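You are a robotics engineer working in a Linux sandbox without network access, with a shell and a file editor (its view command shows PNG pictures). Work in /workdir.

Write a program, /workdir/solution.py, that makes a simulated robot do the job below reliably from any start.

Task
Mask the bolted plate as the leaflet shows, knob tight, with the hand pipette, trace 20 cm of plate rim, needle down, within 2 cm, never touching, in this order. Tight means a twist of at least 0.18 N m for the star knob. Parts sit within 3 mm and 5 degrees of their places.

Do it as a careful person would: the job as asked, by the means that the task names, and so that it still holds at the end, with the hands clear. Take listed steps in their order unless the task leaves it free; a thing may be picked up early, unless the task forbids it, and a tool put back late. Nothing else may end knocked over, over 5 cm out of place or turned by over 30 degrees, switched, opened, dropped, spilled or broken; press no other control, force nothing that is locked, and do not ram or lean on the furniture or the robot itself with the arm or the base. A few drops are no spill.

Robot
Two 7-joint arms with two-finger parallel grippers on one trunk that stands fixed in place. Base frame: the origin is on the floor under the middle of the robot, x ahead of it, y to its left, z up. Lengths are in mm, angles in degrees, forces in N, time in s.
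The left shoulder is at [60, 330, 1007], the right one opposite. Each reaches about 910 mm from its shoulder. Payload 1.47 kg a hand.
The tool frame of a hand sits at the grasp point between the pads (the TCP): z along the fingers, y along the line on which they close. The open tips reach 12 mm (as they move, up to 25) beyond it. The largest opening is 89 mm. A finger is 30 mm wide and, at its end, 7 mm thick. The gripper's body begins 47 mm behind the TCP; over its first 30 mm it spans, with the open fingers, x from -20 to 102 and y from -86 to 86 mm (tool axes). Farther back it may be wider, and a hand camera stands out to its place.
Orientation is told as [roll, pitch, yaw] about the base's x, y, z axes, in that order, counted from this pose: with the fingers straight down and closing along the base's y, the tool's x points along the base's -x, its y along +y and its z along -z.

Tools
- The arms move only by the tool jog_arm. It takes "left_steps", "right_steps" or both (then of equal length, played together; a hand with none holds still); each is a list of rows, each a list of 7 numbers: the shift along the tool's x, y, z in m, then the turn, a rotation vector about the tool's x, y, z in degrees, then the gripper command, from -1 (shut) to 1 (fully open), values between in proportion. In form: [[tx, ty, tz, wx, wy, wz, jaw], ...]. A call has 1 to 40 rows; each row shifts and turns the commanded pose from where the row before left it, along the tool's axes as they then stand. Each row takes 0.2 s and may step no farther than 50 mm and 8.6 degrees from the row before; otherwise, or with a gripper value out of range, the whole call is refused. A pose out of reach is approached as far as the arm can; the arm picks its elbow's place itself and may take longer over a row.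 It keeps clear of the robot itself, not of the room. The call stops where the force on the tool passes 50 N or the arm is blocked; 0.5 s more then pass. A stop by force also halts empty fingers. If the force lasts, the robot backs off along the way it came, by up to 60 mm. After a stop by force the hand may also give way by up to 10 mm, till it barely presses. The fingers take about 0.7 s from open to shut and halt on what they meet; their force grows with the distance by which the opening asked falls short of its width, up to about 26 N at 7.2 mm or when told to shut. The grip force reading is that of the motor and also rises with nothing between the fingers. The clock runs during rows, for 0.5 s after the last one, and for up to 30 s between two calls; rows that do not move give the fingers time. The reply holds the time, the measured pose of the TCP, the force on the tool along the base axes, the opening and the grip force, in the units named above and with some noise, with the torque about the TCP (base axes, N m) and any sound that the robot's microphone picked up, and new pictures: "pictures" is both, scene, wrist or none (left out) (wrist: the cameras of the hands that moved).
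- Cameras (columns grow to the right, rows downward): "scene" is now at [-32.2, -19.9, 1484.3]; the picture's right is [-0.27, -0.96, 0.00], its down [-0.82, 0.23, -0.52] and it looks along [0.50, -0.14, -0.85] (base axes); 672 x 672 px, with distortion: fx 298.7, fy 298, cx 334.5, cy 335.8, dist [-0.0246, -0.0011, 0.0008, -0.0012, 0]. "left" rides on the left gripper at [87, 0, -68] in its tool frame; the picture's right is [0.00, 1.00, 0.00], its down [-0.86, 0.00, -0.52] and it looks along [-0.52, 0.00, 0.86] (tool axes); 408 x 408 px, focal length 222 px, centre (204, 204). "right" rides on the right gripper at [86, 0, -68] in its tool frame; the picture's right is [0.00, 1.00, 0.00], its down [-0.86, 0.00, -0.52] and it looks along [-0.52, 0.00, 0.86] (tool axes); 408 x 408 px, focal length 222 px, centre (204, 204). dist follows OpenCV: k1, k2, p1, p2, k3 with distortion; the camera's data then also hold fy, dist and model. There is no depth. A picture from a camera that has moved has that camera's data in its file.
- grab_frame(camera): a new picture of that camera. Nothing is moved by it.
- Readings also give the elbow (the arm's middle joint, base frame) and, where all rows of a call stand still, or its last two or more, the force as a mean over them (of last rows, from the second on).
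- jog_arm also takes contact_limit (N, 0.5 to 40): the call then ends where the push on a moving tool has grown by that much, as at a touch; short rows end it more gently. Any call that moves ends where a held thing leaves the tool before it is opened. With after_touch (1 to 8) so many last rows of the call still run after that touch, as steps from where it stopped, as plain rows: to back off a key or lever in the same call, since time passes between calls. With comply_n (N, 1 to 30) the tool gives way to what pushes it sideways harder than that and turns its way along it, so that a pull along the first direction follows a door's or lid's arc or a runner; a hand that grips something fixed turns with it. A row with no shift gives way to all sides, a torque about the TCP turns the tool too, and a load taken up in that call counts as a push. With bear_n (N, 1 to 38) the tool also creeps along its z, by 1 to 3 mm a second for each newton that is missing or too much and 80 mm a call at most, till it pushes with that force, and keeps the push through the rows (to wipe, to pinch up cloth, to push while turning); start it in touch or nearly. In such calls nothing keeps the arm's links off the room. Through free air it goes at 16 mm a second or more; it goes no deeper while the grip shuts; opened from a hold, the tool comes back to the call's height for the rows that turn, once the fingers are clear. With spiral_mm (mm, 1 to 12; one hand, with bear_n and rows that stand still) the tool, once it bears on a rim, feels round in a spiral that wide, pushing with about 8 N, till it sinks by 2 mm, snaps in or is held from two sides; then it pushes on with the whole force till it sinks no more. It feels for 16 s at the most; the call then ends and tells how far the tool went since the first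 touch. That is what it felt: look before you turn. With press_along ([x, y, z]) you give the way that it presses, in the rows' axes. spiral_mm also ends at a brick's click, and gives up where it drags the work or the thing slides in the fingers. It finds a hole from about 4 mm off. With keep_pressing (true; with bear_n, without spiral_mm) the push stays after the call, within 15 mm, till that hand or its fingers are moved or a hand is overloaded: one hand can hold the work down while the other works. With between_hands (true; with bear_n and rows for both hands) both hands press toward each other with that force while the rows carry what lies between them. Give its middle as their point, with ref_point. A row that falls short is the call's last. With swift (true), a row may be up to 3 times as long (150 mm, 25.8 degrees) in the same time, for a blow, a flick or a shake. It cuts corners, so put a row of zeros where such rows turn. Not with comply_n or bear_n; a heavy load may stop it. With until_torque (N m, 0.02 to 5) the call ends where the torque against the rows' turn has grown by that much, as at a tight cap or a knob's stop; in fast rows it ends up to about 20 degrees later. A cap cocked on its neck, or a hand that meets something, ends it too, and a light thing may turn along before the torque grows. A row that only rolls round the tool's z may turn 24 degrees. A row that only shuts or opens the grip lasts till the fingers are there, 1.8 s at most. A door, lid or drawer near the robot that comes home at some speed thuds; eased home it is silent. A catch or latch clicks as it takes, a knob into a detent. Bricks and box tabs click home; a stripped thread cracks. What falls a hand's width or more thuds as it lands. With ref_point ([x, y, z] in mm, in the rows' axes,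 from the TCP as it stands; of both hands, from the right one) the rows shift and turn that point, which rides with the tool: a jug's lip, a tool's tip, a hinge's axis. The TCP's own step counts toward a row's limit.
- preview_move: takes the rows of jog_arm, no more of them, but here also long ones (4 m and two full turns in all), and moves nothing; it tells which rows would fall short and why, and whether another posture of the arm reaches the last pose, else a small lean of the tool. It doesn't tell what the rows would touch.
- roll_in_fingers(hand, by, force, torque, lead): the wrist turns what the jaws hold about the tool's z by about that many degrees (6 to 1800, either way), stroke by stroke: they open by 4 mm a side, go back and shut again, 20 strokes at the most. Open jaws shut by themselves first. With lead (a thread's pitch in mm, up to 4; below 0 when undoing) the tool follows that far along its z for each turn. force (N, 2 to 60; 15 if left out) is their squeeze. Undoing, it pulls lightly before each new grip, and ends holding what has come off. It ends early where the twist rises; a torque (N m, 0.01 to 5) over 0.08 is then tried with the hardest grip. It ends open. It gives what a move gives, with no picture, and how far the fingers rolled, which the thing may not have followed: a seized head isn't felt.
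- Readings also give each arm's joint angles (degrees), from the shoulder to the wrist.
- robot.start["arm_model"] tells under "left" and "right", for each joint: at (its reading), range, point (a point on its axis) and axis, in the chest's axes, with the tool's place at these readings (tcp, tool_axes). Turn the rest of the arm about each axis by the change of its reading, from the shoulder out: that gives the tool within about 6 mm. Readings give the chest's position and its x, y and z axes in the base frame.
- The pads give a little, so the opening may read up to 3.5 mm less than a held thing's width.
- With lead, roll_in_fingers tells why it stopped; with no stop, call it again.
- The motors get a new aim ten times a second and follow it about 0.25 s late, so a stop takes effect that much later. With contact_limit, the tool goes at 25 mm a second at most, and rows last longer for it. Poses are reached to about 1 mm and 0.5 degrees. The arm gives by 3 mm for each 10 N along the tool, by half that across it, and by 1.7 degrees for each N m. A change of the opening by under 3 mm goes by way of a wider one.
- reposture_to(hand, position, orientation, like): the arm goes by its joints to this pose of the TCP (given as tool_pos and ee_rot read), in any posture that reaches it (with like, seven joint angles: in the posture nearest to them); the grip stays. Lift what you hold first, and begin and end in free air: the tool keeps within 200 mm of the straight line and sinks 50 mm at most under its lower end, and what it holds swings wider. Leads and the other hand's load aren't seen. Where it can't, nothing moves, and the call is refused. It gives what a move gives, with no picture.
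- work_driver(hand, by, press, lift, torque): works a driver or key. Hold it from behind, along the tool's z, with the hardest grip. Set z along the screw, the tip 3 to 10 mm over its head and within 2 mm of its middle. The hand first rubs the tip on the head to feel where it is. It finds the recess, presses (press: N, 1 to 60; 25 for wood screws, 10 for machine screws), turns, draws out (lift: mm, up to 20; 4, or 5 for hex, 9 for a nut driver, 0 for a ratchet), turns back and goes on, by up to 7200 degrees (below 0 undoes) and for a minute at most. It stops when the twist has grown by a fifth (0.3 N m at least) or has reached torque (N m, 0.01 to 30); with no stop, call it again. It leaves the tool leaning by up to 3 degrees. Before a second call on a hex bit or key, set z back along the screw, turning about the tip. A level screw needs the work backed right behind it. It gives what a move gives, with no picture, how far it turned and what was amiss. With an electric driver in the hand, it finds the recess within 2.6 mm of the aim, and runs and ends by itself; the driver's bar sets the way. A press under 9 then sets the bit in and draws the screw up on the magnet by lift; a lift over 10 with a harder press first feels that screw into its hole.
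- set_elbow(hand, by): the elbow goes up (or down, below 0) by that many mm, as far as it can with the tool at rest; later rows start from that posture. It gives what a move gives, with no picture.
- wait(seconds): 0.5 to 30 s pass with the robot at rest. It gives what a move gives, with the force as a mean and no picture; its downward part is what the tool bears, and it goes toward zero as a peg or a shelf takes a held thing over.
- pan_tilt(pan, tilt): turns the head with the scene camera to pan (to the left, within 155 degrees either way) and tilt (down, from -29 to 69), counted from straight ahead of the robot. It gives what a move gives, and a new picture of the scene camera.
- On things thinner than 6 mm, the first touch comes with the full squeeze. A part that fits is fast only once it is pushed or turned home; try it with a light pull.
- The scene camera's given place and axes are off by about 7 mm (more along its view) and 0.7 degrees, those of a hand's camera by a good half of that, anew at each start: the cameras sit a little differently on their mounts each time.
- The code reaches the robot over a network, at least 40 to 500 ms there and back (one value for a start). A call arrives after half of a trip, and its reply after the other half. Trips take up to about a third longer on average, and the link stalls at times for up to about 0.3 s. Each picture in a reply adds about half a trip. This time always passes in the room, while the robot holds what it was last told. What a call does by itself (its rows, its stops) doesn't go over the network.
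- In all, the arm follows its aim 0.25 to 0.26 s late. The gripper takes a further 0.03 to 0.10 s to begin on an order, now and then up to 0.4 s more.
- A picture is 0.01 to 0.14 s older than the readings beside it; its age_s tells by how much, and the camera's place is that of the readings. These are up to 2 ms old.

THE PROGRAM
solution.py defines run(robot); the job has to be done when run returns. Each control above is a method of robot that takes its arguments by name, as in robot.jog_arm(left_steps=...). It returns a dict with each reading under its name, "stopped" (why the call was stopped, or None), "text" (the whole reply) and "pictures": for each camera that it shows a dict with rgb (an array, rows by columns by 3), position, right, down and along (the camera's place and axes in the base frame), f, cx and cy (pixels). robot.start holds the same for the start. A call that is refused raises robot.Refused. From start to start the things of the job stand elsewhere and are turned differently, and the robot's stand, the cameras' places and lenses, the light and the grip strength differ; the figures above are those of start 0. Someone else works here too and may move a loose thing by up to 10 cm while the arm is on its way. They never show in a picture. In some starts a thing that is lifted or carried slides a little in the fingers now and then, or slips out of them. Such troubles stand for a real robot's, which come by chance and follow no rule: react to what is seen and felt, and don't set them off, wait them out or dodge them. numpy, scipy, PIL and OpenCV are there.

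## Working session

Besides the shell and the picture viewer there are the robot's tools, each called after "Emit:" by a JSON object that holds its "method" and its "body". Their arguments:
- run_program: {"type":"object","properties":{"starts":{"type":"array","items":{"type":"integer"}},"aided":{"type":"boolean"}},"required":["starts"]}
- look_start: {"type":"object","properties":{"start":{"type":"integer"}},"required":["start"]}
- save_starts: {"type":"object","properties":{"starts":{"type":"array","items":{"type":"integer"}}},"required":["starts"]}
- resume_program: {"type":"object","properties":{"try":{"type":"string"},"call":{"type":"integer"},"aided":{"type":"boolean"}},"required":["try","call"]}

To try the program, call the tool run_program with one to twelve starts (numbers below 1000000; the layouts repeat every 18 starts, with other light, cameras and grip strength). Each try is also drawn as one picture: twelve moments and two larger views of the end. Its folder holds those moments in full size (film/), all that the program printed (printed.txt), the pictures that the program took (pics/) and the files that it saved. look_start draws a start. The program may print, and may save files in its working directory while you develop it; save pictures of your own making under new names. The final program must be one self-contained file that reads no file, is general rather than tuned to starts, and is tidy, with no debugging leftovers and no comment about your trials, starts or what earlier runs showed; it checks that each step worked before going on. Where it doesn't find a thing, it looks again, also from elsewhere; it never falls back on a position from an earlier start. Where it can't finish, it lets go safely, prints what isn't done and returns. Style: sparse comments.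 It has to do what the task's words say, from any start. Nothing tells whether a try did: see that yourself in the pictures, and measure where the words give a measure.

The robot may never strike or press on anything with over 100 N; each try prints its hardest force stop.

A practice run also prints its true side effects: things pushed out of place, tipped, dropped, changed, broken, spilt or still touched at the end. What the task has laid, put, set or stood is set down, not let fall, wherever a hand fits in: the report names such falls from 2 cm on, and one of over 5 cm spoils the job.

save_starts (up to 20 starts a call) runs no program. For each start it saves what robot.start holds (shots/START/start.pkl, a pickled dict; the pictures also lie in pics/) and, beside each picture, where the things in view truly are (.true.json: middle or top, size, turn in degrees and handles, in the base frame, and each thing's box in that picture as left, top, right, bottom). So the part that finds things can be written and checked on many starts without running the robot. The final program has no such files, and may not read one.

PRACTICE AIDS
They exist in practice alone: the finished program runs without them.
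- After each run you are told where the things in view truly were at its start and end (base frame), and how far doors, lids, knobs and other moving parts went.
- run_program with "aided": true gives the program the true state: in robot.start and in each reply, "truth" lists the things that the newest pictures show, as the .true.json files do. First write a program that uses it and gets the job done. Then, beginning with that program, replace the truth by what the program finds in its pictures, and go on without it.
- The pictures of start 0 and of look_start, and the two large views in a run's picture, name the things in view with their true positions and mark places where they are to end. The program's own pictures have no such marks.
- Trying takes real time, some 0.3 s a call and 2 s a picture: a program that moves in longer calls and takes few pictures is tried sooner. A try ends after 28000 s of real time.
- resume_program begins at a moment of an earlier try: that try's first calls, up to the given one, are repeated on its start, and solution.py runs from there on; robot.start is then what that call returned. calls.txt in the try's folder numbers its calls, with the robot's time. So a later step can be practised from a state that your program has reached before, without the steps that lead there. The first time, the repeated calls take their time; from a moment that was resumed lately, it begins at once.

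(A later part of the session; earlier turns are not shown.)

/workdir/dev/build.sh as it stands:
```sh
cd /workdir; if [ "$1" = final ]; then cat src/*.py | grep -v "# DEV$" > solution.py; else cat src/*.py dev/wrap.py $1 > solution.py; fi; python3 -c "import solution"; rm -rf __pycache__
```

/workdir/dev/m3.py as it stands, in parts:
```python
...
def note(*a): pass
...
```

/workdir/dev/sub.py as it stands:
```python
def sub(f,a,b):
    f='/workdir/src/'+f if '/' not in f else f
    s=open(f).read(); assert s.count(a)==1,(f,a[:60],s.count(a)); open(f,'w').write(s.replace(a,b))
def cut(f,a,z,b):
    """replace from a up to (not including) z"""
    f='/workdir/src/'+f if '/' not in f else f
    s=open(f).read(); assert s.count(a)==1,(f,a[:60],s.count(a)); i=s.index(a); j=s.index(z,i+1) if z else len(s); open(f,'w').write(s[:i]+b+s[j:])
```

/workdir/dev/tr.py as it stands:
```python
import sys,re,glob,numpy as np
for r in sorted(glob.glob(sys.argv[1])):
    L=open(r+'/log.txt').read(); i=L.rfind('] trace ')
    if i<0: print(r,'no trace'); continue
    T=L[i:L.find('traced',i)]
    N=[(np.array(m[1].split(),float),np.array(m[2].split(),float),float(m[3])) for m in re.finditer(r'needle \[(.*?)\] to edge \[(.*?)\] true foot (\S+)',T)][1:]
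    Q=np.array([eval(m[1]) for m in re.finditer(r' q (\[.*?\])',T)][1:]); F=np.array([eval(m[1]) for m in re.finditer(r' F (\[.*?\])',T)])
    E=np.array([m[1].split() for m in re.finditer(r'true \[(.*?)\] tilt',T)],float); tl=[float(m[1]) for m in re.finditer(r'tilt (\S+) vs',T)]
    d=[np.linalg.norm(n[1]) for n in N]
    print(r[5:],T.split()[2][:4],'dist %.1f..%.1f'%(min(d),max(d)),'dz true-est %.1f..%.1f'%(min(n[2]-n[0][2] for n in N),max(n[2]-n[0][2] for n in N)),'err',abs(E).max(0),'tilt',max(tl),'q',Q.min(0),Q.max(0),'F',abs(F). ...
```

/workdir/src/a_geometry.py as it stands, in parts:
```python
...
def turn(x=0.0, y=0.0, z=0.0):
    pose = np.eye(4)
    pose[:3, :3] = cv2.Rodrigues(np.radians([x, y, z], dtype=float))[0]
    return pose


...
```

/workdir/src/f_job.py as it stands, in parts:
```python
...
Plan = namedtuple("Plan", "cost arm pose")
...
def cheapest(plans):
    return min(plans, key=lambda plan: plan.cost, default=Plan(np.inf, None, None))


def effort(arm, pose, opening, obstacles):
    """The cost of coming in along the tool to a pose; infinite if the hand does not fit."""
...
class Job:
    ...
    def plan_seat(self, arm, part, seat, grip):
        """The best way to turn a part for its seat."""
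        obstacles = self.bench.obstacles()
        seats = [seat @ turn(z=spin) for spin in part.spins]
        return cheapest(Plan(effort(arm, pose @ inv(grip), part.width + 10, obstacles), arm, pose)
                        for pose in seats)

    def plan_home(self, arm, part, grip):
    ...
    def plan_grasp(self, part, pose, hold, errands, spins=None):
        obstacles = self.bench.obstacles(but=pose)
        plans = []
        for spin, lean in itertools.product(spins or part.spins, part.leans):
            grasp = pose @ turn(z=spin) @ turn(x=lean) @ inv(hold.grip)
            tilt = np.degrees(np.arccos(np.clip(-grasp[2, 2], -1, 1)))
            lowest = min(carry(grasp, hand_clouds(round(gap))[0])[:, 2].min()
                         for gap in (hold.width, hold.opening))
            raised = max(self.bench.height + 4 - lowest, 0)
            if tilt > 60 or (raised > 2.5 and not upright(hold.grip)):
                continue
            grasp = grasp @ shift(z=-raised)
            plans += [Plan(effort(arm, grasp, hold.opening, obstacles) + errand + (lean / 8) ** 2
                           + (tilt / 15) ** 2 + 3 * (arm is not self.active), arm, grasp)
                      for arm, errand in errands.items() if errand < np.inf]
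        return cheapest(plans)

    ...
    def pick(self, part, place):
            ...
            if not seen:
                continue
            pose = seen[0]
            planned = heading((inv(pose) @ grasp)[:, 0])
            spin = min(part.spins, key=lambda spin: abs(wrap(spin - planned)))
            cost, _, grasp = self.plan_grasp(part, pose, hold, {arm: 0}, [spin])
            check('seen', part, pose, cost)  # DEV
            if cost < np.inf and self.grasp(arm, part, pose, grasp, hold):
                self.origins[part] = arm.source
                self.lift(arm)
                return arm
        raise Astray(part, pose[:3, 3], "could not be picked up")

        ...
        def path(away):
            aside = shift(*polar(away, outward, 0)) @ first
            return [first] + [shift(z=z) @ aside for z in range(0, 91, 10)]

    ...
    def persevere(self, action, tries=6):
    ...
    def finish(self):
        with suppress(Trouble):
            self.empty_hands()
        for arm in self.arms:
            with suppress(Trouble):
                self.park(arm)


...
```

Emit:
{"method": "run_program", "body": {"starts": [407,409,101,414,417,418], "aided": true}}

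```text
start 407: the program ran to its end; ended at 813 s after 282 calls; force stops 0; side effects: none; picture: runs/028_start407/film.png
truly, at the start (base frame, mm): masking disc middle [617.0, 208.0, 751.0], turned -90.0 degrees; star knob middle [421.0, -554.0, 752.0], turned -65.0 degrees; masking bung middle [280.0, 272.0, 762.0], turned -109.0 degrees; masking bung middle [265.0, 226.0, 762.0], turned -109.0 degrees; masking bung middle [250.0, 181.0, 762.0], turned -109.0 degrees; masking bung middle [326.0, 256.0, 762.0], turned -109.0 degrees; masking bung middle [311.0, 211.0, 762.0], turned -109.0 degrees; masking bung middle [295.0, 165.0, 762.0], turned -109.0 degrees; masking bung middle [371.0, 241.0, 762.0], turned -109.0 degrees; masking bung middle [356.0, 196.0, 762.0], turned -109.0 degrees; masking bung middle [341.0, 150.0, 762.0], turned -109.0 degrees; hand pipette middle [461.0, -434.0, 757.0], turned -57.0 degrees; bolted seat plate middle [413.0, -150.0, 791.0], turned -90.0 degrees; plug rack middle [311.0, 211.0, 748.0], turned -109.0 degrees
truly, at the end (base frame, mm): masking disc middle [415.0, -150.0, 784.0], turned -103.0 degrees; star knob middle [415.0, -150.0, 807.0], turned -61.0 degrees; masking bung middle [490.0, -54.0, 790.0], turned 175.0 degrees; masking bung middle [524.0, -150.0, 790.0], turned 176.0 degrees; masking bung middle [515.0, -98.0, 790.0], turned -169.0 degrees; masking bung middle [490.0, -246.0, 790.0], turned -153.0 degrees; masking bung middle [515.0, -202.0, 790.0], turned -167.0 degrees; masking bung middle [541.0, -247.0, 810.0], turned -146.0 degrees; masking bung middle [427.0, -331.0, 812.0], turned -154.0 degrees; masking bung middle [541.0, -53.0, 810.0], turned -132.0 degrees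; masking bung middle [427.0, 31.0, 812.0], turned -170.0 degrees; hand pipette middle [458.0, -430.0, 757.0], turned -56.0 degrees; bolted seat plate middle [413.0, -150.0, 791.0], turned -90.0 degrees
cpu 197 sim 812.9 pics 70

start 409: the program ran to its end; ended at 960 s after 318 calls; force stops 0; side effects: none; picture: runs/028_start409/film.png
truly, at the start (base frame, mm): masking disc middle [548.0, 166.0, 751.0], turned -116.0 degrees; star knob middle [250.0, -452.0, 752.0], turned -54.0 degrees; masking bung middle [258.0, 284.0, 762.0], turned -76.0 degrees; masking bung middle [269.0, 237.0, 762.0], turned -76.0 degrees; masking bung middle [280.0, 190.0, 762.0], turned -76.0 degrees; masking bung middle [304.0, 295.0, 762.0], turned -76.0 degrees; masking bung middle [316.0, 248.0, 762.0], turned -76.0 degrees; masking bung middle [327.0, 201.0, 762.0], turned -76.0 degrees; masking bung middle [351.0, 306.0, 762.0], turned -76.0 degrees; masking bung middle [362.0, 259.0, 762.0], turned -76.0 degrees; masking bung middle [374.0, 213.0, 762.0], turned -76.0 degrees; hand pipette middle [448.0, -442.0, 757.0], turned -59.0 degrees; bolted seat plate middle [413.0, -150.0, 791.0], turned -90.0 degrees; plug rack middle [316.0, 248.0, 748.0], turned -76.0 degrees; leaflet middle [705.0, -176.0, 873.0], turned -80.0 degrees
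truly, at the end (base frame, mm): masking disc middle [415.0, -149.0, 784.0], turned -134.0 degrees; star knob middle [415.0, -150.0, 807.0], turned -57.0 degrees; masking bung middle [490.0, -54.0, 790.0], turned -88.0 degrees; masking bung middle [524.0, -150.0, 790.0], turned -166.0 degrees; masking bung middle [515.0, -98.0, 790.0], turned -138.0 degrees; masking bung middle [490.0, -246.0, 790.0], turned -136.0 degrees; masking bung middle [515.0, -202.0, 790.0], turned -149.0 degrees; masking bung middle [541.0, -53.0, 810.0], turned -84.0 degrees; masking bung middle [427.0, -331.0, 812.0], turned -122.0 degrees; masking bung middle [427.0, 31.0, 812.0], turned -73.0 degrees; masking bung middle [541.0, -247.0, 810.0], turned -173.0 degrees; hand pipette middle [446.0, -439.0, 757.0], turned -56.0 degrees; bolted seat plate middle [413.0, -150.0, 791.0], turned -90.0 degrees
cpu 211 sim 959.7 pics 76

start 101: the program ran to its end; ended at 794 s after 277 calls; force stops 0; side effects: none; picture: runs/028_start101/film.png
truly, at the start (base frame, mm): masking disc middle [617.0, 208.0, 751.0], turned -90.0 degrees; star knob middle [420.0, -554.0, 752.0], turned -65.0 degrees; masking bung middle [281.0, 272.0, 762.0], turned -109.0 degrees; masking bung middle [265.0, 226.0, 762.0], turned -109.0 degrees; masking bung middle [250.0, 181.0, 762.0], turned -109.0 degrees; masking bung middle [326.0, 256.0, 762.0], turned -109.0 degrees; masking bung middle [311.0, 211.0, 762.0], turned -109.0 degrees; masking bung middle [295.0, 165.0, 762.0], turned -109.0 degrees; masking bung middle [372.0, 241.0, 762.0], turned -109.0 degrees; masking bung middle [356.0, 196.0, 762.0], turned -109.0 degrees; masking bung middle [341.0, 150.0, 762.0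], turned -109.0 degrees; hand pipette middle [461.0, -434.0, 757.0], turned -57.0 degrees; bolted seat plate middle [413.0, -150.0, 791.0], turned -90.0 degrees; leaflet middle [756.0, -115.0, 873.0], turned -89.0 degrees; plug rack middle [311.0, 211.0, 748.0], turned -109.0 degrees
truly, at the end (base frame, mm): masking disc middle [415.0, -150.0, 784.0], turned -90.0 degrees; star knob middle [415.0, -150.0, 807.0], turned -57.0 degrees; masking bung middle [490.0, -54.0, 790.0], turned 174.0 degrees; masking bung middle [524.0, -150.0, 790.0], turned 175.0 degrees; masking bung middle [515.0, -98.0, 790.0], turned -122.0 degrees; masking bung middle [490.0, -246.0, 790.0], turned 177.0 degrees; masking bung middle [515.0, -202.0, 790.0], turned -167.0 degrees; masking bung middle [541.0, -247.0, 810.0], turned 144.0 degrees; masking bung middle [427.0, -331.0, 812.0], turned -156.0 degrees; masking bung middle [541.0, -53.0, 810.0], turned -133.0 degrees; masking bung middle [427.0, 31.0, 812.0], turned -170.0 degrees; hand pipette middle [457.0, -428.0, 757.0], turned -59.0 degrees; bolted seat plate middle [413.0, -150.0, 791.0], turned -90.0 degrees
cpu 185 sim 794.4 pics 70

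start 414: the program ran to its end; ended at 871 s after 290 calls; force stops 0; side effects: none; picture: runs/028_start414/film.png
truly, at the start (base frame, mm): masking disc middle [495.0, 219.0, 751.0], turned -85.0 degrees; star knob middle [416.0, -610.0, 752.0], turned -111.0 degrees; masking bung middle [270.0, 282.0, 762.0], turned -89.0 degrees; masking bung middle [271.0, 234.0, 762.0], turned -89.0 degrees; masking bung middle [272.0, 186.0, 762.0], turned -89.0 degrees; masking bung middle [318.0, 283.0, 762.0], turned -89.0 degrees; masking bung middle [319.0, 235.0, 762.0], turned -89.0 degrees; masking bung middle [320.0, 187.0, 762.0], turned -89.0 degrees; masking bung middle [366.0, 285.0, 762.0], turned -89.0 degrees; masking bung middle [367.0, 237.0, 762.0], turned -89.0 degrees; masking bung middle [368.0, 189.0, 762.0], turned -89.0 degrees; hand pipette middle [343.0, -444.0, 757.0], turned -90.0 degrees; bolted seat plate middle [413.0, -150.0, 791.0], turned -90.0 degrees; plug rack middle [319.0, 235.0, 748.0], turned -89.0 degrees
truly, at the end (base frame, mm): masking disc middle [416.0, -150.0, 784.0], turned -86.0 degrees; star knob middle [415.0, -150.0, 807.0], turned -118.0 degrees; masking bung middle [490.0, -54.0, 790.0], turned -118.0 degrees; masking bung middle [524.0, -150.0, 790.0], turned -162.0 degrees; masking bung middle [515.0, -98.0, 790.0], turned -116.0 degrees; masking bung middle [490.0, -246.0, 790.0], turned -133.0 degrees; masking bung middle [515.0, -202.0, 790.0], turned -161.0 degrees; masking bung middle [541.0, -53.0, 810.0], turned -49.0 degrees; masking bung middle [427.0, -331.0, 812.0], turned -150.0 degrees; masking bung middle [427.0, 31.0, 812.0], turned -88.0 degrees; masking bung middle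 [541.0, -247.0, 810.0], turned -68.0 degrees; hand pipette middle [344.0, -441.0, 757.0], turned -90.0 degrees; bolted seat plate middle [413.0, -150.0, 791.0], turned -90.0 degrees
cpu 191 sim 870.8 pics 70

start 417: the program ran to its end; ended at 904 s after 322 calls; force stops 0; side effects: none; picture: runs/028_start417/film.png
truly, at the start (base frame, mm): masking disc middle [702.0, 202.0, 751.0], turned -93.0 degrees; star knob middle [471.0, -553.0, 752.0], turned -120.0 degrees; masking bung middle [423.0, 269.0, 762.0], turned -98.0 degrees; masking bung middle [416.0, 222.0, 762.0], turned -98.0 degrees; masking bung middle [409.0, 174.0, 762.0], turned -98.0 degrees; masking bung middle [470.0, 262.0, 762.0], turned -98.0 degrees; masking bung middle [463.0, 215.0, 762.0], turned -98.0 degrees; masking bung middle [457.0, 167.0, 762.0], turned -98.0 degrees; masking bung middle [518.0, 256.0, 762.0], turned -98.0 degrees; masking bung middle [511.0, 208.0, 762.0], turned -98.0 degrees; masking bung middle [504.0, 161.0, 762.0], turned -98.0 degrees; hand pipette middle [658.0, -402.0, 757.0], turned -78.0 degrees; bolted seat plate middle [563.0, -100.0, 791.0], turned -90.0 degrees; plug rack middle [463.0, 215.0, 748.0], turned -98.0 degrees
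truly, at the end (base frame, mm): masking disc middle [566.0, -100.0, 784.0], turned -93.0 degrees; star knob middle [565.0, -100.0, 807.0], turned -118.0 degrees; masking bung middle [640.0, -4.0, 790.0], turned -143.0 degrees; masking bung middle [665.0, -48.0, 790.0], turned -97.0 degrees; masking bung middle [674.0, -100.0, 790.0], turned 171.0 degrees; masking bung middle [640.0, -196.0, 790.0], turned -129.0 degrees; masking bung middle [665.0, -152.0, 790.0], turned -156.0 degrees; masking bung middle [577.0, 81.0, 812.0], turned -66.0 degrees; masking bung middle [691.0, -197.0, 810.0], turned -115.0 degrees; masking bung middle [691.0, -3.0, 810.0], turned -33.0 degrees; masking bung middle [577.0, -281.0, 812.0], turned 158.0 degrees; hand pipette middle [657.0, -400.0, 757.0], turned -79.0 degrees; bolted seat plate middle [563.0, -100.0, 791.0], turned -90.0 degrees
cpu 172 sim 903.5 pics 70

start 418: the program ran to its end; ended at 756 s after 277 calls; force stops 0; side effects: none; picture: runs/028_start418/film.png
truly, at the start (base frame, mm): masking disc middle [615.0, 48.0, 751.0], turned -74.0 degrees; star knob middle [330.0, -646.0, 752.0], turned -99.0 degrees; masking bung middle [329.0, 76.0, 762.0], turned -102.0 degrees; masking bung middle [319.0, 29.0, 762.0], turned -102.0 degrees; masking bung middle [309.0, -18.0, 762.0], turned -102.0 degrees; masking bung middle [376.0, 66.0, 762.0], turned -102.0 degrees; masking bung middle [366.0, 19.0, 762.0], turned -102.0 degrees; masking bung middle [356.0, -28.0, 762.0], turned -102.0 degrees; masking bung middle [423.0, 55.0, 762.0], turned -102.0 degrees; masking bung middle [413.0, 9.0, 762.0], turned -102.0 degrees; masking bung middle [402.0, -38.0, 762.0], turned -102.0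 degrees; hand pipette middle [555.0, -652.0, 757.0], turned -72.0 degrees; bolted seat plate middle [462.0, -300.0, 791.0], turned -90.0 degrees; plug rack middle [366.0, 19.0, 748.0], turned -102.0 degrees
truly, at the end (base frame, mm): masking disc middle [465.0, -300.0, 784.0], turned -104.0 degrees; star knob middle [465.0, -300.0, 807.0], turned -58.0 degrees; masking bung middle [574.0, -300.0, 790.0], turned -159.0 degrees; masking bung middle [565.0, -248.0, 790.0], turned -177.0 degrees; masking bung middle [540.0, -204.0, 790.0], turned -179.0 degrees; masking bung middle [565.0, -352.0, 790.0], turned -159.0 degrees; masking bung middle [540.0, -396.0, 790.0], turned -133.0 degrees; masking bung middle [477.0, -119.0, 812.0], turned 166.0 degrees; masking bung middle [591.0, -203.0, 810.0], turned -108.0 degrees; masking bung middle [591.0, -397.0, 810.0], turned 152.0 degrees; masking bung middle [477.0, -481.0, 812.0], turned 140.0 degrees; hand pipette middle [556.0, -652.0, 757.0], turned -71.0 degrees; bolted seat plate middle [462.0, -300.0, 791.0], turned -90.0 degrees
cpu 165 sim 755.8 pics 70
```

```bash
cd /workdir && python3 dev/tr.py 'runs/028_*'; for s in 407 101 409 414; do echo == $s; sed -n '/plan pipette/,$p' runs/028_start$s/log.txt | grep -E "^\[" | grep -v needle | cut -c1-150; done; tail -14 runs/028_start101/log.txt | cut -c1-240
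```

```text
028_start101 1.09 dist 9.3..11.9 dz true-est -1.0..0.1 err [1.2 1.  1.8] tilt 1.0 q [ -13   20   -8   76   75   94 -140] [   4   49    5  121   90  107 -122] F 3.6
028_start407 1.07 dist 9.3..11.1 dz true-est -0.6..0.3 err [1.3 0.7 1.4] tilt 1.0 q [ -16   23    0   66   67   91 -139] [   4   56   13  116   88  110 -118] F 3.5
028_start409 1.42 dist 9.4..11.8 dz true-est -0.1..0.8 err [1.  1.3 2.1] tilt 1.0 q [ -53   25   32   65   50   85 -139] [ -16   62   39  119   77  101 -112] F 3.9
028_start414 1.07 dist 8.8..11.7 dz true-est -0.2..0.7 err [1.2 1.2 1.6] tilt 2.0 q [ -28   17   12   84   68   82 -142] [  -6   47   23  125   92   96 -123] F 3.6
028_start417 1.09 dist 9.4..12.1 dz true-est 0.3..0.9 err [1.6 0.6 0.9] tilt 1.0 q [ -30   16   22   77   84   58 -158] [ -11   49   23  127  131   69 -121] F 3.6
028_start418 1.11 dist 9.7..10.5 dz true-est -0.6..0.6 err [1.2 0.6 0.5] tilt 1.0 q [ -45   17    6   95   76   81 -144] [ -28   37   16  126   99   93 -126] F 3.6
== 407
[57] plan pipette right 11.1 [ 502.5 -407.9  756.4] [454.6 -10.7 775.4  18.5  11.9  43.4]
[58]   seen pipette [ 461.8 -433.9  756.4] err [ 0.8  0.1 -0.6] 11.1
[59]   close pipette [ 461.6 -434.   756.4] err [ 0.6  0.  -0.6] 82.4 -0.8 0.1 8.1
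[60]   gauge [ 0.1 -5.6  1.5] 0.54 gap 35.4 true [-0.1 -0.4 -4.7] tilt 90 vs 89.8
[60] trace 1.0737777401690278 [array([ 590.1, -231.8,  842. ]), array([533.1,  37.3, 830.8])] [63, 121]
[61]   gauge [ 0.   0.4 -0.3] 0.75 gap 35.4 true [-0.1 -0.6 -1.4] tilt 1 vs 0.3
[62]   gauge [-0.1  0.7 -0.2] 0.76 gap 35.4 true [-0.5  0.7 -0.7] tilt 1 vs 0.4
[63]   gauge [-0.6  0.3 -0.3] 0.76 gap 35.4 true [-0.3  0.7 -0.3] tilt 1 vs 0.2
[64]   gauge [-0.6  0.1 -0.4] 0.77 gap 35.4 true [-0.5 -0.  -0.8] tilt 1 vs 0.4
[65]   gauge [-0.6  0.6 -0.2] 0.76 gap 35.4 true [-1.3  0.1 -0.4] tilt 1 vs 0.3
[66]   gauge [-0.4  0.4 -0. ] 0.79 gap 35.0 true [-0.2  0.6 -0.6] tilt 1 vs 0.1
[67]   gauge [ 0.   0.7 -0.1] 0.7 gap 35.0 true [-0.3  0.3 -0.2] tilt 1 vs 0.0
[68]   gauge [-0.4  0.5 -0.2] 0.66 gap 35.0 true [-1.1  0.7 -0.5] tilt 1 vs 0.1
[68] traced 11.916954402713325
[69]   gauge [ 0.1 -1.   4.7] 0.6 gap 35.0 true [-0.8  0.4 -1.2] tilt 89 vs 89.7
[69]   put [-1.  -1.6  4.6]
[70]   left pipette 0.51 [0.8 3.7 0. ]
== 101
[57] plan pipette right 10.9 [ 501.8 -407.7  756.9] [454.  -10.7 775.9  18.5  11.8  43.3]
[58]   seen pipette [ 461.4 -433.8  756.9] err [ 0.4  0.2 -0.1] 10.8
[59]   close pipette [ 461.6 -433.5  756.9] err [ 0.6  0.5 -0.1] 88.1 1.4 0.2 8.0
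[60]   gauge [-0.2 -3.   0.9] 0.57 gap 35.9 true [-1.  -0.7 -4.1] tilt 90 vs 90.1
[60] trace 1.095557271240851 [array([ 579.6, -266.2,  839.3]), array([558. ,   7.3, 835.4])] [53, 110]
[61]   gauge [-0.3 -0.6 -0.4] 0.73 gap 35.9 true [-0.8 -0.2 -1.8] tilt 1 vs 0.4
[62]   gauge [-0.4 -0.1 -0.3] 0.74 gap 35.9 true [-1.   0.3 -0.7] tilt 1 vs 0.2
[63]   gauge [-0.2 -0.  -0.3] 0.75 gap 35.9 true [-1.2  1.  -1.6] tilt 1 vs 0.1
[64]   gauge [-0.3  0.4 -0.3] 0.75 gap 35.9 true [-0.8  0.9 -0.9] tilt 0 vs 0.2
[65]   gauge [ 0.2 -0.4  0.1] 0.75 gap 35.9 true [-0.   0.4 -1. ] tilt 1 vs 0.4
[66]   gauge [-0.1  0.2  0.1] 0.74 gap 35.9 true [-1.   0.6 -0.5] tilt 0 vs 0.3
[67]   gauge [0.9 0.3 0.1] 0.71 gap 35.9 true [-0.   0.1 -1.4] tilt 1 vs 0.3
[68]   gauge [ 0.1  0.6 -0.1] 0.62 gap 35.9 true [-0.4  0.7 -1.2] tilt 0 vs 0.4
[68] traced 12.513555810182133
[69]   gauge [ 0.  -0.3  1. ] 0.67 gap 35.9 true [-1.3  0.9 -1.5] tilt 90 vs 90.1
[69]   put [ 0.3 -0.9  3.4]
[70]   left pipette 0.51 [0.8 5.6 0. ]
== 409
[63] plan pipette right 9.9 [ 490.3 -418.9  756.4] [444.3 -12.4 775.4  18.8  11.4  43.6]
[64]   seen pipette [ 448.3 -443.2  756.4] err [ 0.3 -1.2 -0.6] 10.0
[65]   close pipette [ 448.2 -443.2  756.4] err [ 0.2 -1.2 -0.6] 76.2 0.3 -0.4 9.4
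[66]   gauge [-0.3 -5.   0.2] 0.46 gap 35.6 true [ 0.5 -1.1 -3. ] tilt 90 vs 89.7
[66] trace 1.424237387709377 [array([ 563.1, -299.8,  835.8]), array([576.3, -25.9, 838.1])] [58, 114]
[67]   gauge [0.4 2.4 0.7] 0.71 gap 35.6 true [ 0.1 -1.   1.3] tilt 0 vs 0.3
[68]   gauge [ 0.7  0.1 -0.1] 0.75 gap 35.6 true [ 0.6  0.4 -1. ] tilt 1 vs 0.0
[69]   gauge [ 0.7  0.2 -0. ] 0.79 gap 35.6 true [ 1.   0.3 -1. ] tilt 1 vs 0.2
[70]   gauge [-0.8  0.3  0.2] 0.75 gap 35.6 true [-0.1  0.7 -1.6] tilt 1 vs 0.3
[71]   gauge [-0.6  1.   0.1] 0.76 gap 35.6 true [ 0.   0.9 -1.3] tilt 0 vs 0.4
[72]   gauge [-0.2 -0.4 -0.1] 0.68 gap 35.6 true [-1.   1.3 -2.1] tilt 1 vs 0.2
[73]   gauge [-0.1  0.7  0.1] 0.72 gap 35.6 true [ 0.   0.1 -1.8] tilt 1 vs 0.2
[74]   gauge [-0.1  0.7  0.2] 0.63 gap 35.6 true [-0.5  1.3 -1.7] tilt 1 vs 0.4
[74] traced 12.073245077919973
[75]   gauge [-0.7 -0.7  2.6] 0.6 gap 35.6 true [-0.2  1.4 -1.1] tilt 90 vs 89.9
[75]   put [ 0.2 -0.9  5.6]
[76]   left pipette 0.52 [0.6 6.1 0. ]
== 414
[57] plan pipette right 5.6 [ 392.1 -444.3  756.4] [352.8 -19.7 773.   15.   -0.   19.5]
[58]   seen pipette [ 342.9 -443.8  756.4] err [-0.1  0.2 -0.6] 5.7
[59]   close pipette [ 342.9 -444.5  756.4] err [-0.1 -0.5 -0.6] 74.7 0.3 -0.2 5.2
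[60]   gauge [ 0.7 -2.1 -1.5] 0.7 gap 34.0 true [ 0.1  0.4 -3.7] tilt 90 vs 89.9
[60] trace 1.0755121505316263 [array([ 585.9, -249. ,  840.3]), array([546.4,  22.9, 832.9])] [58, 115]
[61]   gauge [-1.1 -1.6  2.5] 0.78 gap 34.0 true [-1.2  0.3  0.2] tilt 2 vs 0.3
[62]   gauge [ 0.1  0.2 -0.3] 0.75 gap 34.0 true [-0.1  0.2 -0.8] tilt 1 vs 0.4
[63]   gauge [ 0.3 -0.3 -0.3] 0.77 gap 34.0 true [ 0.7  0.9 -1. ] tilt 1 vs 0.5
[64]   gauge [ 0.3  0.5 -0.4] 0.77 gap 34.0 true [ 0.1 -0.  -0.5] tilt 1 vs 0.2
[65]   gauge [ 0.2  0.  -0.4] 0.77 gap 34.0 true [ 0.6  0.5 -1.6] tilt 1 vs 0.1
[66]   gauge [ 0.   0.6 -0. ] 0.8 gap 34.0 true [ 0.4  1.2 -1.2] tilt 1 vs 0.1
[67]   gauge [ 0.7  0.9 -0. ] 0.81 gap 34.0 true [ 0.9 -0.3 -0.8] tilt 1 vs 0.2
[68]   gauge [0.6 0.6 0.2] 0.75 gap 34.0 true [ 1.   0.6 -0.8] tilt 1 vs 0.5
[68] traced 12.183817822716357
[69]   gauge [0.5 0.4 0.1] 0.67 gap 34.0 true [-0.2 -0.1 -0.5] tilt 89 vs 89.9
[69]   put [-0.2  0.3  4. ]
[70]   left pipette 0.55 [1.1 5.5 0. ]
jog_arm r 3  t 769.0 [570.2, -15.4, 1029.2] [-150.7, 89.4, 148.5] F [-0.3, -0.6, -2.5] gap 35.9 q [4, 45, 5, 76, 76, 107, -122]  
[68] traced 12.513555810182133
jog_arm r 32  t 776.5 [509.0, -415.3, 835.7] [-31.6, 0.2, -147.5] F [0.2, -0.3, -3.7] gap 35.9 q [8, 30, -32, 104, 32, 81, -71]  
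PIC 68 right
[69]   gauge [ 0.  -0.3  1. ] 0.67 gap 35.9 true [-1.3  0.9 -1.5] tilt 90 vs 90.1
jog_arm r 5  t 782.6 [506.1, -418.5, 803.9] [-31.6, 0.2, -147.4] F [-0.1, 0.0, -2.4] gap 35.9 q [6, 33, -31, 105, 34, 78, -74]  
jog_arm r 1  t 783.4 [508.8, -416.7, 797.0] [-31.5, 0.3, -148.0] F [0.1, -0.9, -2.4] gap 35.9 q [6, 34, -30, 105, 35, 77, -74]  
jog_arm r 18 {'contact_limit': 5} t 786.8 [508.4, -418.1, 782.0] [-31.5, -0.2, -148.0] F [-1.7, 0.1, -1.5] gap 35.9 q [6, 36, -30, 104, 35, 76, -74]  stopped in row 14 (right hand): the force on the tool changed by as much as was asked; the
[69]   put [ 0.3 -0.9  3.4]
jog_arm r 1  t 787.9 [508.6, -417.9, 782.0] [-31.5, -0.1, -147.5] F [0.5, 0.6, -0.4] gap 45.8 q [6, 36, -30, 104, 35, 76, -74]  
jog_arm r 5  t 789.5 [523.1, -442.4, 828.8] [-31.5, -0.1, -147.5] F [-0.1, -0.9, 0.1] gap 45.8 q [3, 35, -30, 97, 32, 84, -72]  
PIC 69 right
[70]   left pipette 0.51 [0.8 5.6 0. ]
jog_arm r 16  t 794.4 [220.6, -673.2, 1079.2] [0.0, 0.1, 114.8] F [1.3, -0.2, 0.4] gap 45.8 q [-8, -29, -44, 117, -20, 85, 19]  
```

```bash
cd /workdir && python3 - <<'EOF'
import sys; sys.path.insert(0,'dev')
from sub import *
sub('f_job.py','''        seats = [seat @ turn(z=spin) for spin in part.spins]
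        return cheapest(Plan(effort(arm, pose @ inv(grip), part.width + 10, obstacles), arm, pose)
                        for pose in seats)
''','''        plans = []
        for spin, lean in itertools.product(part.spins, part.leans):
            pose = seat @ turn(z=spin) @ turn(x=lean)
            cost = effort(arm, pose @ inv(grip), part.width + 10, obstacles) + (lean / 8) ** 2
            plans.append(Plan(cost, arm, pose))
        return cheapest(plans)
''')
sub('f_job.py','''                self.origins[part] = arm.source
''','''                self.origins[part] = pose
''')
EOF
cat > dev/x7.py <<'EOF'

def _run(robot):
    job = Job(robot)
    for action in (job.survey, job.trace, job.return_pipette):
        job.persevere(action, 3); note('STEP OK')
    job.finish()
EOF
bash dev/build.sh dev/x7.py
```

```text
(no output)
```

Emit:
{"method": "run_program", "body": {"starts": [407,409,414,402,405,418], "aided": true}}

```text
start 407: the program ran to its end; ended at 288 s after 87 calls; force stops 0; side effects: none; picture: runs/029_start407/film.png
truly, at the start (base frame, mm): masking disc middle [617.0, 208.0, 751.0], turned -90.0 degrees; star knob middle [421.0, -554.0, 752.0], turned -65.0 degrees; masking bung middle [280.0, 272.0, 762.0], turned -109.0 degrees; masking bung middle [265.0, 226.0, 762.0], turned -109.0 degrees; masking bung middle [250.0, 181.0, 762.0], turned -109.0 degrees; masking bung middle [326.0, 256.0, 762.0], turned -109.0 degrees; masking bung middle [311.0, 211.0, 762.0], turned -109.0 degrees; masking bung middle [295.0, 165.0, 762.0], turned -109.0 degrees; masking bung middle [371.0, 241.0, 762.0], turned -109.0 degrees; masking bung middle [356.0, 196.0, 762.0], turned -109.0 degrees; masking bung middle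 [341.0, 150.0, 762.0], turned -109.0 degrees; hand pipette middle [461.0, -434.0, 757.0], turned -57.0 degrees; bolted seat plate middle [413.0, -150.0, 791.0], turned -90.0 degrees; plug rack middle [311.0, 211.0, 748.0], turned -109.0 degrees
truly, at the end (base frame, mm): masking disc middle [617.0, 208.0, 751.0], turned -90.0 degrees; star knob middle [421.0, -554.0, 752.0], turned -65.0 degrees; masking bung middle [280.0, 272.0, 762.0], turned -109.0 degrees; masking bung middle [265.0, 226.0, 762.0], turned -109.0 degrees; masking bung middle [250.0, 181.0, 762.0], turned -109.0 degrees; masking bung middle [326.0, 256.0, 762.0], turned -109.0 degrees; masking bung middle [311.0, 211.0, 762.0], turned -109.0 degrees; masking bung middle [295.0, 165.0, 762.0], turned -109.0 degrees; masking bung middle [371.0, 241.0, 762.0], turned -109.0 degrees; masking bung middle [356.0, 196.0, 762.0], turned -109.0 degrees; masking bung middle [341.0, 150.0, 762.0], turned -109.0 degrees; hand pipette middle [460.0, -432.0, 757.0], turned -56.0 degrees; bolted seat plate middle [413.0, -150.0, 791.0], turned -90.0 degrees
cpu 124 sim 287.7 pics 29

start 409: the program ran to its end; ended at 312 s after 84 calls; force stops 0; side effects: none; picture: runs/029_start409/film.png
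truly, at the start (base frame, mm): masking disc middle [548.0, 166.0, 751.0], turned -116.0 degrees; star knob middle [250.0, -452.0, 752.0], turned -54.0 degrees; masking bung middle [258.0, 284.0, 762.0], turned -76.0 degrees; masking bung middle [269.0, 237.0, 762.0], turned -76.0 degrees; masking bung middle [280.0, 190.0, 762.0], turned -76.0 degrees; masking bung middle [304.0, 295.0, 762.0], turned -76.0 degrees; masking bung middle [316.0, 248.0, 762.0], turned -76.0 degrees; masking bung middle [327.0, 201.0, 762.0], turned -76.0 degrees; masking bung middle [351.0, 306.0, 762.0], turned -76.0 degrees; masking bung middle [362.0, 259.0, 762.0], turned -76.0 degrees; masking bung middle [374.0, 213.0, 762.0], turned -76.0 degrees; hand pipette middle [448.0, -442.0, 757.0], turned -59.0 degrees; bolted seat plate middle [413.0, -150.0, 791.0], turned -90.0 degrees; plug rack middle [316.0, 248.0, 748.0], turned -76.0 degrees; leaflet middle [705.0, -176.0, 873.0], turned -80.0 degrees
truly, at the end (base frame, mm): masking disc middle [548.0, 166.0, 751.0], turned -116.0 degrees; star knob middle [250.0, -452.0, 752.0], turned -54.0 degrees; masking bung middle [258.0, 284.0, 762.0], turned -76.0 degrees; masking bung middle [269.0, 237.0, 762.0], turned -76.0 degrees; masking bung middle [280.0, 190.0, 762.0], turned -76.0 degrees; masking bung middle [304.0, 295.0, 762.0], turned -76.0 degrees; masking bung middle [316.0, 248.0, 762.0], turned -76.0 degrees; masking bung middle [327.0, 201.0, 762.0], turned -76.0 degrees; masking bung middle [351.0, 306.0, 762.0], turned -76.0 degrees; masking bung middle [362.0, 259.0, 762.0], turned -76.0 degrees; masking bung middle [374.0, 213.0, 762.0], turned -76.0 degrees; hand pipette middle [450.0, -440.0, 757.0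], turned -59.0 degrees; bolted seat plate middle [413.0, -150.0, 791.0], turned -90.0 degrees
cpu 137 sim 311.5 pics 29

start 414: the program ran to its end; ended at 211 s after 70 calls; force stops 0; side effects: none; picture: runs/029_start414/film.png
truly, at the start (base frame, mm): masking disc middle [495.0, 219.0, 751.0], turned -85.0 degrees; star knob middle [416.0, -610.0, 752.0], turned -111.0 degrees; masking bung middle [270.0, 282.0, 762.0], turned -89.0 degrees; masking bung middle [271.0, 234.0, 762.0], turned -89.0 degrees; masking bung middle [272.0, 186.0, 762.0], turned -89.0 degrees; masking bung middle [318.0, 283.0, 762.0], turned -89.0 degrees; masking bung middle [319.0, 235.0, 762.0], turned -89.0 degrees; masking bung middle [320.0, 187.0, 762.0], turned -89.0 degrees; masking bung middle [366.0, 285.0, 762.0], turned -89.0 degrees; masking bung middle [367.0, 237.0, 762.0], turned -89.0 degrees; masking bung middle [368.0, 189.0, 762.0], turned -89.0 degrees; hand pipette middle [343.0, -444.0, 757.0], turned -90.0 degrees; bolted seat plate middle [413.0, -150.0, 791.0], turned -90.0 degrees; plug rack middle [319.0, 235.0, 748.0], turned -89.0 degrees
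truly, at the end (base frame, mm): masking disc middle [495.0, 219.0, 751.0], turned -85.0 degrees; star knob middle [416.0, -610.0, 752.0], turned -111.0 degrees; masking bung middle [270.0, 282.0, 762.0], turned -89.0 degrees; masking bung middle [271.0, 234.0, 762.0], turned -89.0 degrees; masking bung middle [272.0, 186.0, 762.0], turned -89.0 degrees; masking bung middle [318.0, 283.0, 762.0], turned -89.0 degrees; masking bung middle [319.0, 235.0, 762.0], turned -89.0 degrees; masking bung middle [320.0, 187.0, 762.0], turned -89.0 degrees; masking bung middle [366.0, 285.0, 762.0], turned -89.0 degrees; masking bung middle [367.0, 237.0, 762.0], turned -89.0 degrees; masking bung middle [368.0, 189.0, 762.0], turned -89.0 degrees; hand pipette middle [343.0, -440.0, 757.0], turned -90.0 degrees; bolted seat plate middle [413.0, -150.0, 791.0], turned -90.0 degrees
cpu 77 sim 210.6 pics 25

start 402: the program ran to its end; ended at 277 s after 86 calls; force stops 0; side effects: none; picture: runs/029_start402/film.png
truly, at the start (base frame, mm): masking disc middle [488.0, 162.0, 751.0], turned -102.0 degrees; star knob middle [245.0, -436.0, 752.0], turned -70.0 degrees; masking bung middle [251.0, 233.0, 762.0], turned -88.0 degrees; masking bung middle [252.0, 185.0, 762.0], turned -88.0 degrees; masking bung middle [254.0, 137.0, 762.0], turned -88.0 degrees; masking bung middle [299.0, 235.0, 762.0], turned -88.0 degrees; masking bung middle [300.0, 187.0, 762.0], turned -88.0 degrees; masking bung middle [302.0, 139.0, 762.0], turned -88.0 degrees; masking bung middle [347.0, 237.0, 762.0], turned -88.0 degrees; masking bung middle [348.0, 189.0, 762.0], turned -88.0 degrees; masking bung middle [350.0, 141.0, 762.0], turned -88.0 degrees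; hand pipette middle [469.0, -442.0, 757.0], turned -114.0 degrees; bolted seat plate middle [413.0, -150.0, 791.0], turned -90.0 degrees; plug rack middle [300.0, 187.0, 748.0], turned -88.0 degrees; leaflet middle [725.0, -33.0, 873.0], turned -100.0 degrees
truly, at the end (base frame, mm): masking disc middle [488.0, 162.0, 751.0], turned -102.0 degrees; star knob middle [245.0, -436.0, 752.0], turned -70.0 degrees; masking bung middle [251.0, 233.0, 762.0], turned -88.0 degrees; masking bung middle [252.0, 185.0, 762.0], turned -88.0 degrees; masking bung middle [254.0, 137.0, 762.0], turned -88.0 degrees; masking bung middle [299.0, 235.0, 762.0], turned -88.0 degrees; masking bung middle [300.0, 187.0, 762.0], turned -88.0 degrees; masking bung middle [302.0, 139.0, 762.0], turned -88.0 degrees; masking bung middle [347.0, 237.0, 762.0], turned -88.0 degrees; masking bung middle [348.0, 189.0, 762.0], turned -88.0 degrees; masking bung middle [350.0, 141.0, 762.0], turned -88.0 degrees; hand pipette middle [469.0, -442.0, 757.0], turned -114.0 degrees; bolted seat plate middle [413.0, -150.0, 791.0], turned -90.0 degrees
cpu 118 sim 277.3 pics 29

start 405: the program ran to its end; ended at 229 s after 71 calls; force stops 0; side effects: none; picture: runs/029_start405/film.png
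truly, at the start (base frame, mm): masking disc middle [525.0, 232.0, 751.0], turned -61.0 degrees; star knob middle [331.0, -487.0, 752.0], turned -68.0 degrees; masking bung middle [271.0, 289.0, 762.0], turned -84.0 degrees; masking bung middle [276.0, 241.0, 762.0], turned -84.0 degrees; masking bung middle [281.0, 194.0, 762.0], turned -84.0 degrees; masking bung middle [319.0, 294.0, 762.0], turned -84.0 degrees; masking bung middle [324.0, 247.0, 762.0], turned -84.0 degrees; masking bung middle [329.0, 199.0, 762.0], turned -84.0 degrees; masking bung middle [366.0, 300.0, 762.0], turned -84.0 degrees; masking bung middle [372.0, 252.0, 762.0], turned -84.0 degrees; masking bung middle [377.0, 204.0, 762.0], turned -84.0 degrees; hand pipette middle [487.0, -480.0, 757.0], turned -114.0 degrees; bolted seat plate middle [413.0, -150.0, 791.0], turned -90.0 degrees; plug rack middle [324.0, 247.0, 748.0], turned -84.0 degrees; leaflet middle [664.0, -111.0, 873.0], turned -102.0 degrees
truly, at the end (base frame, mm): masking disc middle [525.0, 232.0, 751.0], turned -61.0 degrees; star knob middle [331.0, -487.0, 752.0], turned -68.0 degrees; masking bung middle [271.0, 289.0, 762.0], turned -84.0 degrees; masking bung middle [276.0, 241.0, 762.0], turned -84.0 degrees; masking bung middle [281.0, 194.0, 762.0], turned -84.0 degrees; masking bung middle [319.0, 294.0, 762.0], turned -84.0 degrees; masking bung middle [324.0, 247.0, 762.0], turned -84.0 degrees; masking bung middle [329.0, 199.0, 762.0], turned -84.0 degrees; masking bung middle [366.0, 300.0, 762.0], turned -84.0 degrees; masking bung middle [372.0, 252.0, 762.0], turned -84.0 degrees; masking bung middle [377.0, 204.0, 762.0], turned -84.0 degrees; hand pipette middle [486.0, -481.0, 757.0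], turned -115.0 degrees; bolted seat plate middle [413.0, -150.0, 791.0], turned -90.0 degrees
cpu 70 sim 228.8 pics 24

start 418: the program ran to its end; ended at 201 s after 72 calls; force stops 0; side effects: none; picture: runs/029_start418/film.png
truly, at the start (base frame, mm): masking disc middle [615.0, 48.0, 751.0], turned -74.0 degrees; star knob middle [330.0, -646.0, 752.0], turned -99.0 degrees; masking bung middle [329.0, 76.0, 762.0], turned -102.0 degrees; masking bung middle [319.0, 29.0, 762.0], turned -102.0 degrees; masking bung middle [309.0, -18.0, 762.0], turned -102.0 degrees; masking bung middle [376.0, 66.0, 762.0], turned -102.0 degrees; masking bung middle [366.0, 19.0, 762.0], turned -102.0 degrees; masking bung middle [356.0, -28.0, 762.0], turned -102.0 degrees; masking bung middle [423.0, 55.0, 762.0], turned -102.0 degrees; masking bung middle [413.0, 9.0, 762.0], turned -102.0 degrees; masking bung middle [402.0, -38.0, 762.0], turned -102.0 degrees; hand pipette middle [555.0, -652.0, 757.0], turned -72.0 degrees; bolted seat plate middle [462.0, -300.0, 791.0], turned -90.0 degrees; plug rack middle [366.0, 19.0, 748.0], turned -102.0 degrees
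truly, at the end (base frame, mm): masking disc middle [615.0, 48.0, 751.0], turned -74.0 degrees; star knob middle [330.0, -646.0, 752.0], turned -99.0 degrees; masking bung middle [329.0, 76.0, 762.0], turned -102.0 degrees; masking bung middle [319.0, 29.0, 762.0], turned -102.0 degrees; masking bung middle [309.0, -18.0, 762.0], turned -102.0 degrees; masking bung middle [376.0, 66.0, 762.0], turned -102.0 degrees; masking bung middle [366.0, 19.0, 762.0], turned -102.0 degrees; masking bung middle [356.0, -28.0, 762.0], turned -102.0 degrees; masking bung middle [423.0, 55.0, 762.0], turned -102.0 degrees; masking bung middle [413.0, 9.0, 762.0], turned -102.0 degrees; masking bung middle [402.0, -38.0, 762.0], turned -102.0 degrees; hand pipette middle [555.0, -652.0, 757.0], turned -71.0 degrees; bolted seat plate middle [462.0, -300.0, 791.0], turned -90.0 degrees
cpu 72 sim 200.7 pics 25
```

```bash
cd /workdir && python3 dev/tr.py 'runs/029_*'; for s in 407 409 402 414; do echo == $s; grep -E "^\[" runs/029_start$s/log.txt | grep -v "needle\|gauge\|calib" | cut -c1-150; grep -B3 -A1 "  put" runs/029_start$s/log.txt | cut -c1-130;  done; grep -c PIC runs/029_start407/log.txt;  grep PIC runs/029_start407/log.txt | tr '\n' ' '
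```

```text
029_start402 1.86 dist 8.3..10.5 dz true-est -0.1..1.0 err [0.6 0.6 0.8] tilt 0.0 q [ -44   15   28   93   66   74 -144] [ -16   44   35  129   94   85 -124] F 3.6
029_start405 6.49 dist 7.8..11.1 dz true-est -0.3..0.4 err [0.8 0.9 0.8] tilt 1.0 q [  10    9    1   99   76   66 -152] [  15   36    8  135  127   99 -131] F 4.3
029_start407 1.00 dist 8.9..11.4 dz true-est -0.2..0.0 err [0.9 1.  1.5] tilt 1.0 q [ -54   31   37   61   46   85 -136] [ -14   65   43  113   70  101 -110] F 3.9
029_start409 1.26 dist 9.1..12.0 dz true-est -0.4..0.7 err [0.6 1.4 2. ] tilt 1.0 q [ -33   22   19   66   57   84 -139] [  -4   58   29  119   86  104 -115] F 4.4
029_start414 1.09 dist 8.9..11.1 dz true-est -0.1..0.6 err [0.7 0.4 1. ] tilt 2.0 q [ -13   16   -4   85   76   86 -141] [   2   44   10  125   95  101 -125] F 3.2
029_start418 1.07 dist 9.2..10.8 dz true-est -0.5..0.5 err [1.  0.6 0.6] tilt 0.0 q [ -78   22   42   96   60   70 -145] [ -50   46   48  126   93   79 -122] F 4.2
== 407
[11] STEP OK
[16] plan pipette right 10.7 [ 502.8 -408.7  756.5] [455.  -10.8 775.5  18.5  11.9  43.6]
[17]   seen pipette [ 461.6 -434.2  756.5] err [ 0.6 -0.2 -0.5] 11.0
[18]   close pipette [ 461.3 -433.7  756.5] err [ 0.3  0.3 -0.5] 79.6 0.5 -0.9 7.7
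[19] trace 1.0036281769236015 [array([ 572.7, -283. ,  837.5]), array([568. ,  -8.9, 836.8])] [63, 120]
[27] traced 12.265306150661958
[27] STEP OK
[28]   put [-0.   1.1  4.9]
[29]   left pipette 0.85 [-2.   3.5  0. ]
[29] STEP OK
jog_arm r 4  t 276.8 [504.0, -417.0, 806.0] [-17.8, 5.3, -148.5] F [0.5, 0.0, -2.3] gap 34.9 q [-9, 18, -9, 122, 23, 53, -66]  
jog_arm r 1  t 277.7 [503.6, -414.6, 799.8] [-18.0, 5.7, -148.0] F [0.2, 0.4, -3.4] gap 34.9 q [-9, 19, -8, 122, 24, 52, -67]  
jog_arm r 18 {'contact_limit': 5} t 280.6 [503.7, -414.4, 786.3] [-18.0, 5.5, -148.0] F [-0.6, -0.4, -3.9] gap 34.1 q [-9, 20, -8,
[28]   put [-0.   1.1  4.9]
jog_arm r 1  t 281.6 [503.8, -414.3, 787.1] [-18.2, 5.2, -148.4] F [-0.9, 0.0, 0.7] gap 43.3 q [-9, 21, -8, 122, 24, 51, -67]  
== 409
[11] STEP OK
[16] plan pipette right 10.0 [ 489.7 -419.1  756.4] [443.8 -12.4 775.4  18.8  11.5  43.8]
[17]   seen pipette [ 448.7 -443.6  756.4] err [ 0.7 -1.6 -0.6] 10.1
[18]   close pipette [ 448.9 -443.8  756.4] err [ 0.9 -1.8 -0.6] 82.4 0.5 -0.1 6.8
[19] trace 1.2670748001149987 [array([ 590.2, -231.7,  842.1]), array([531.9,  37.1, 830.8])] [63, 121]
[27] traced 12.832524360047959
[27] STEP OK
[28]   put [0.3 1.2 6.7]
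[29]   left pipette 0.82 [2.6 1.2 0. ]
[29] STEP OK
jog_arm r 4  t 299.8 [489.8, -426.1, 805.5] [-21.0, 5.2, -150.9] F [-0.5, -0.8, -3.3] gap 35.6 q [-20, 18, 0, 122, 21, 55, -65]  
jog_arm r 1  t 300.7 [492.3, -425.5, 797.2] [-21.1, 5.9, -150.5] F [0.2, 0.6, -2.2] gap 35.6 q [-20, 19, 0, 122, 22, 54, -66]  
jog_arm r 17 {'contact_limit': 5} t 303.6 [491.8, -424.7, 786.7] [-21.0, 5.5, -150.5] F [0.0, 0.0, -2.9] gap 35.4 q [-18, 20, -2, 
[28]   put [0.3 1.2 6.7]
jog_arm r 1  t 304.7 [491.7, -424.5, 787.3] [-21.0, 5.6, -150.5] F [0.9, -0.1, -0.4] gap 45.5 q [-18, 20, -2, 122, 23, 53, -67]  
== 402
[11] STEP OK
[16] plan pipette right 0.0 [ 513.6 -461.8  756.4] [472.2 -16.2 768.4   0.    0.   -7.9]
[17]   seen pipette [ 469.1 -442.   756.4] err [ 0.1 -0.  -0.6] 0.0
[18]   close pipette [ 468.9 -442.4  756.4] err [-0.1 -0.4 -0.6] 77.1 1.0 -0.2 -0.3
[19] trace 1.8672257231022042 [array([ 579.4, -265.9,  838.8]), array([557.5,   7.6, 834.9])] [53, 110]
[27] traced 11.768416527902547
[27] STEP OK
[28]   put [-0.   0.3  0.6]
[29]   left pipette 0.82 [-0.   0.5  0. ]
[29] STEP OK
jog_arm r 4  t 265.8 [513.3, -461.6, 793.7] [0.1, 0.0, 155.9] F [-0.1, 0.4, -2.2] gap 33.6 q [-5, 17, -11, 128, 5, 36, 4]  
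jog_arm r 1  t 266.6 [512.5, -460.8, 786.1] [0.1, -0.1, 155.8] F [0.7, -0.1, -2.8] gap 33.6 q [-5, 18, -11, 128, 6, 35, 4]  
jog_arm r 18 {'contact_limit': 5} t 270.2 [512.5, -461.0, 768.7] [0.0, 0.0, 156.3] F [-0.3, 0.4, -3.0] gap 33.6 q [-6, 20, -10, 12
[28]   put [-0.   0.3  0.6]
jog_arm r 1  t 271.2 [512.7, -461.0, 768.9] [0.0, 0.0, 156.3] F [0.2, -0.4, -0.2] gap 44.0 q [-6, 20, -10, 128, 7, 32, 3]  
== 414
[11] STEP OK
[12] plan pipette right 5.7 [ 392.2 -444.3  756.3] [352.8 -19.7 772.9  15.   -0.   19.6]
[13]   seen pipette [ 343.  -444.   756.3] err [-0.   0.  -0.7] 5.9
[14]   close pipette [ 342.5 -444.5  756.3] err [-0.5 -0.5 -0.7] 73.3 -0.9 -0.5 5.0
[15] trace 1.0909015026750484 [array([ 586. , -248.9,  840.2]), array([546. ,  22.8, 832.8])] [58, 115]
[23] traced 12.092361376104392
[23] STEP OK
[24]   put [1.4 0.1 7.5]
[25]   left pipette 0.87 [0.5 4.2 0. ]
[25] STEP OK
jog_arm r 4  t 200.0 [391.1, -449.9, 798.8] [-18.4, -1.3, -179.3] F [0.0, 0.2, -3.1] gap 33.8 q [-4, 3, -24, 144, 24, 46, -47]  
jog_arm r 1  t 201.0 [393.4, -449.7, 793.2] [-19.0, -1.7, -179.8] F [-0.6, 0.3, -3.7] gap 33.8 q [-4, 5, -24, 143, 26, 46, -47]  
jog_arm r 18 {'contact_limit': 5} t 203.8 [393.6, -450.2, 782.0] [-18.9, -1.5, -179.3] F [-0.5, -0.3, -2.6] gap 33.8 q [-4, 7, -23
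[24]   put [1.4 0.1 7.5]
jog_arm r 1  t 205.0 [394.0, -449.9, 782.4] [-18.9, -1.5, -179.3] F [0.2, 1.3, 0.1] gap 44.1 q [-4, 7, -23, 143, 28, 44, -50]  
29
PIC 0 scene PIC 1 left PIC 2 left PIC 3 left PIC 4 left PIC 5 left PIC 6 right PIC 7 right PIC 8 right PIC 9 right PIC 10 right PIC 11 scene PIC 12 left PIC 13 right PIC 14 left PIC 15 right PIC 16 right PIC 17 right PIC 18 right PIC 19 right PIC 20 right PIC 21 right PIC 22 right PIC 23 right PIC 24 right PIC 25 right PIC 26 right PIC 27 right PIC 28 right 
```

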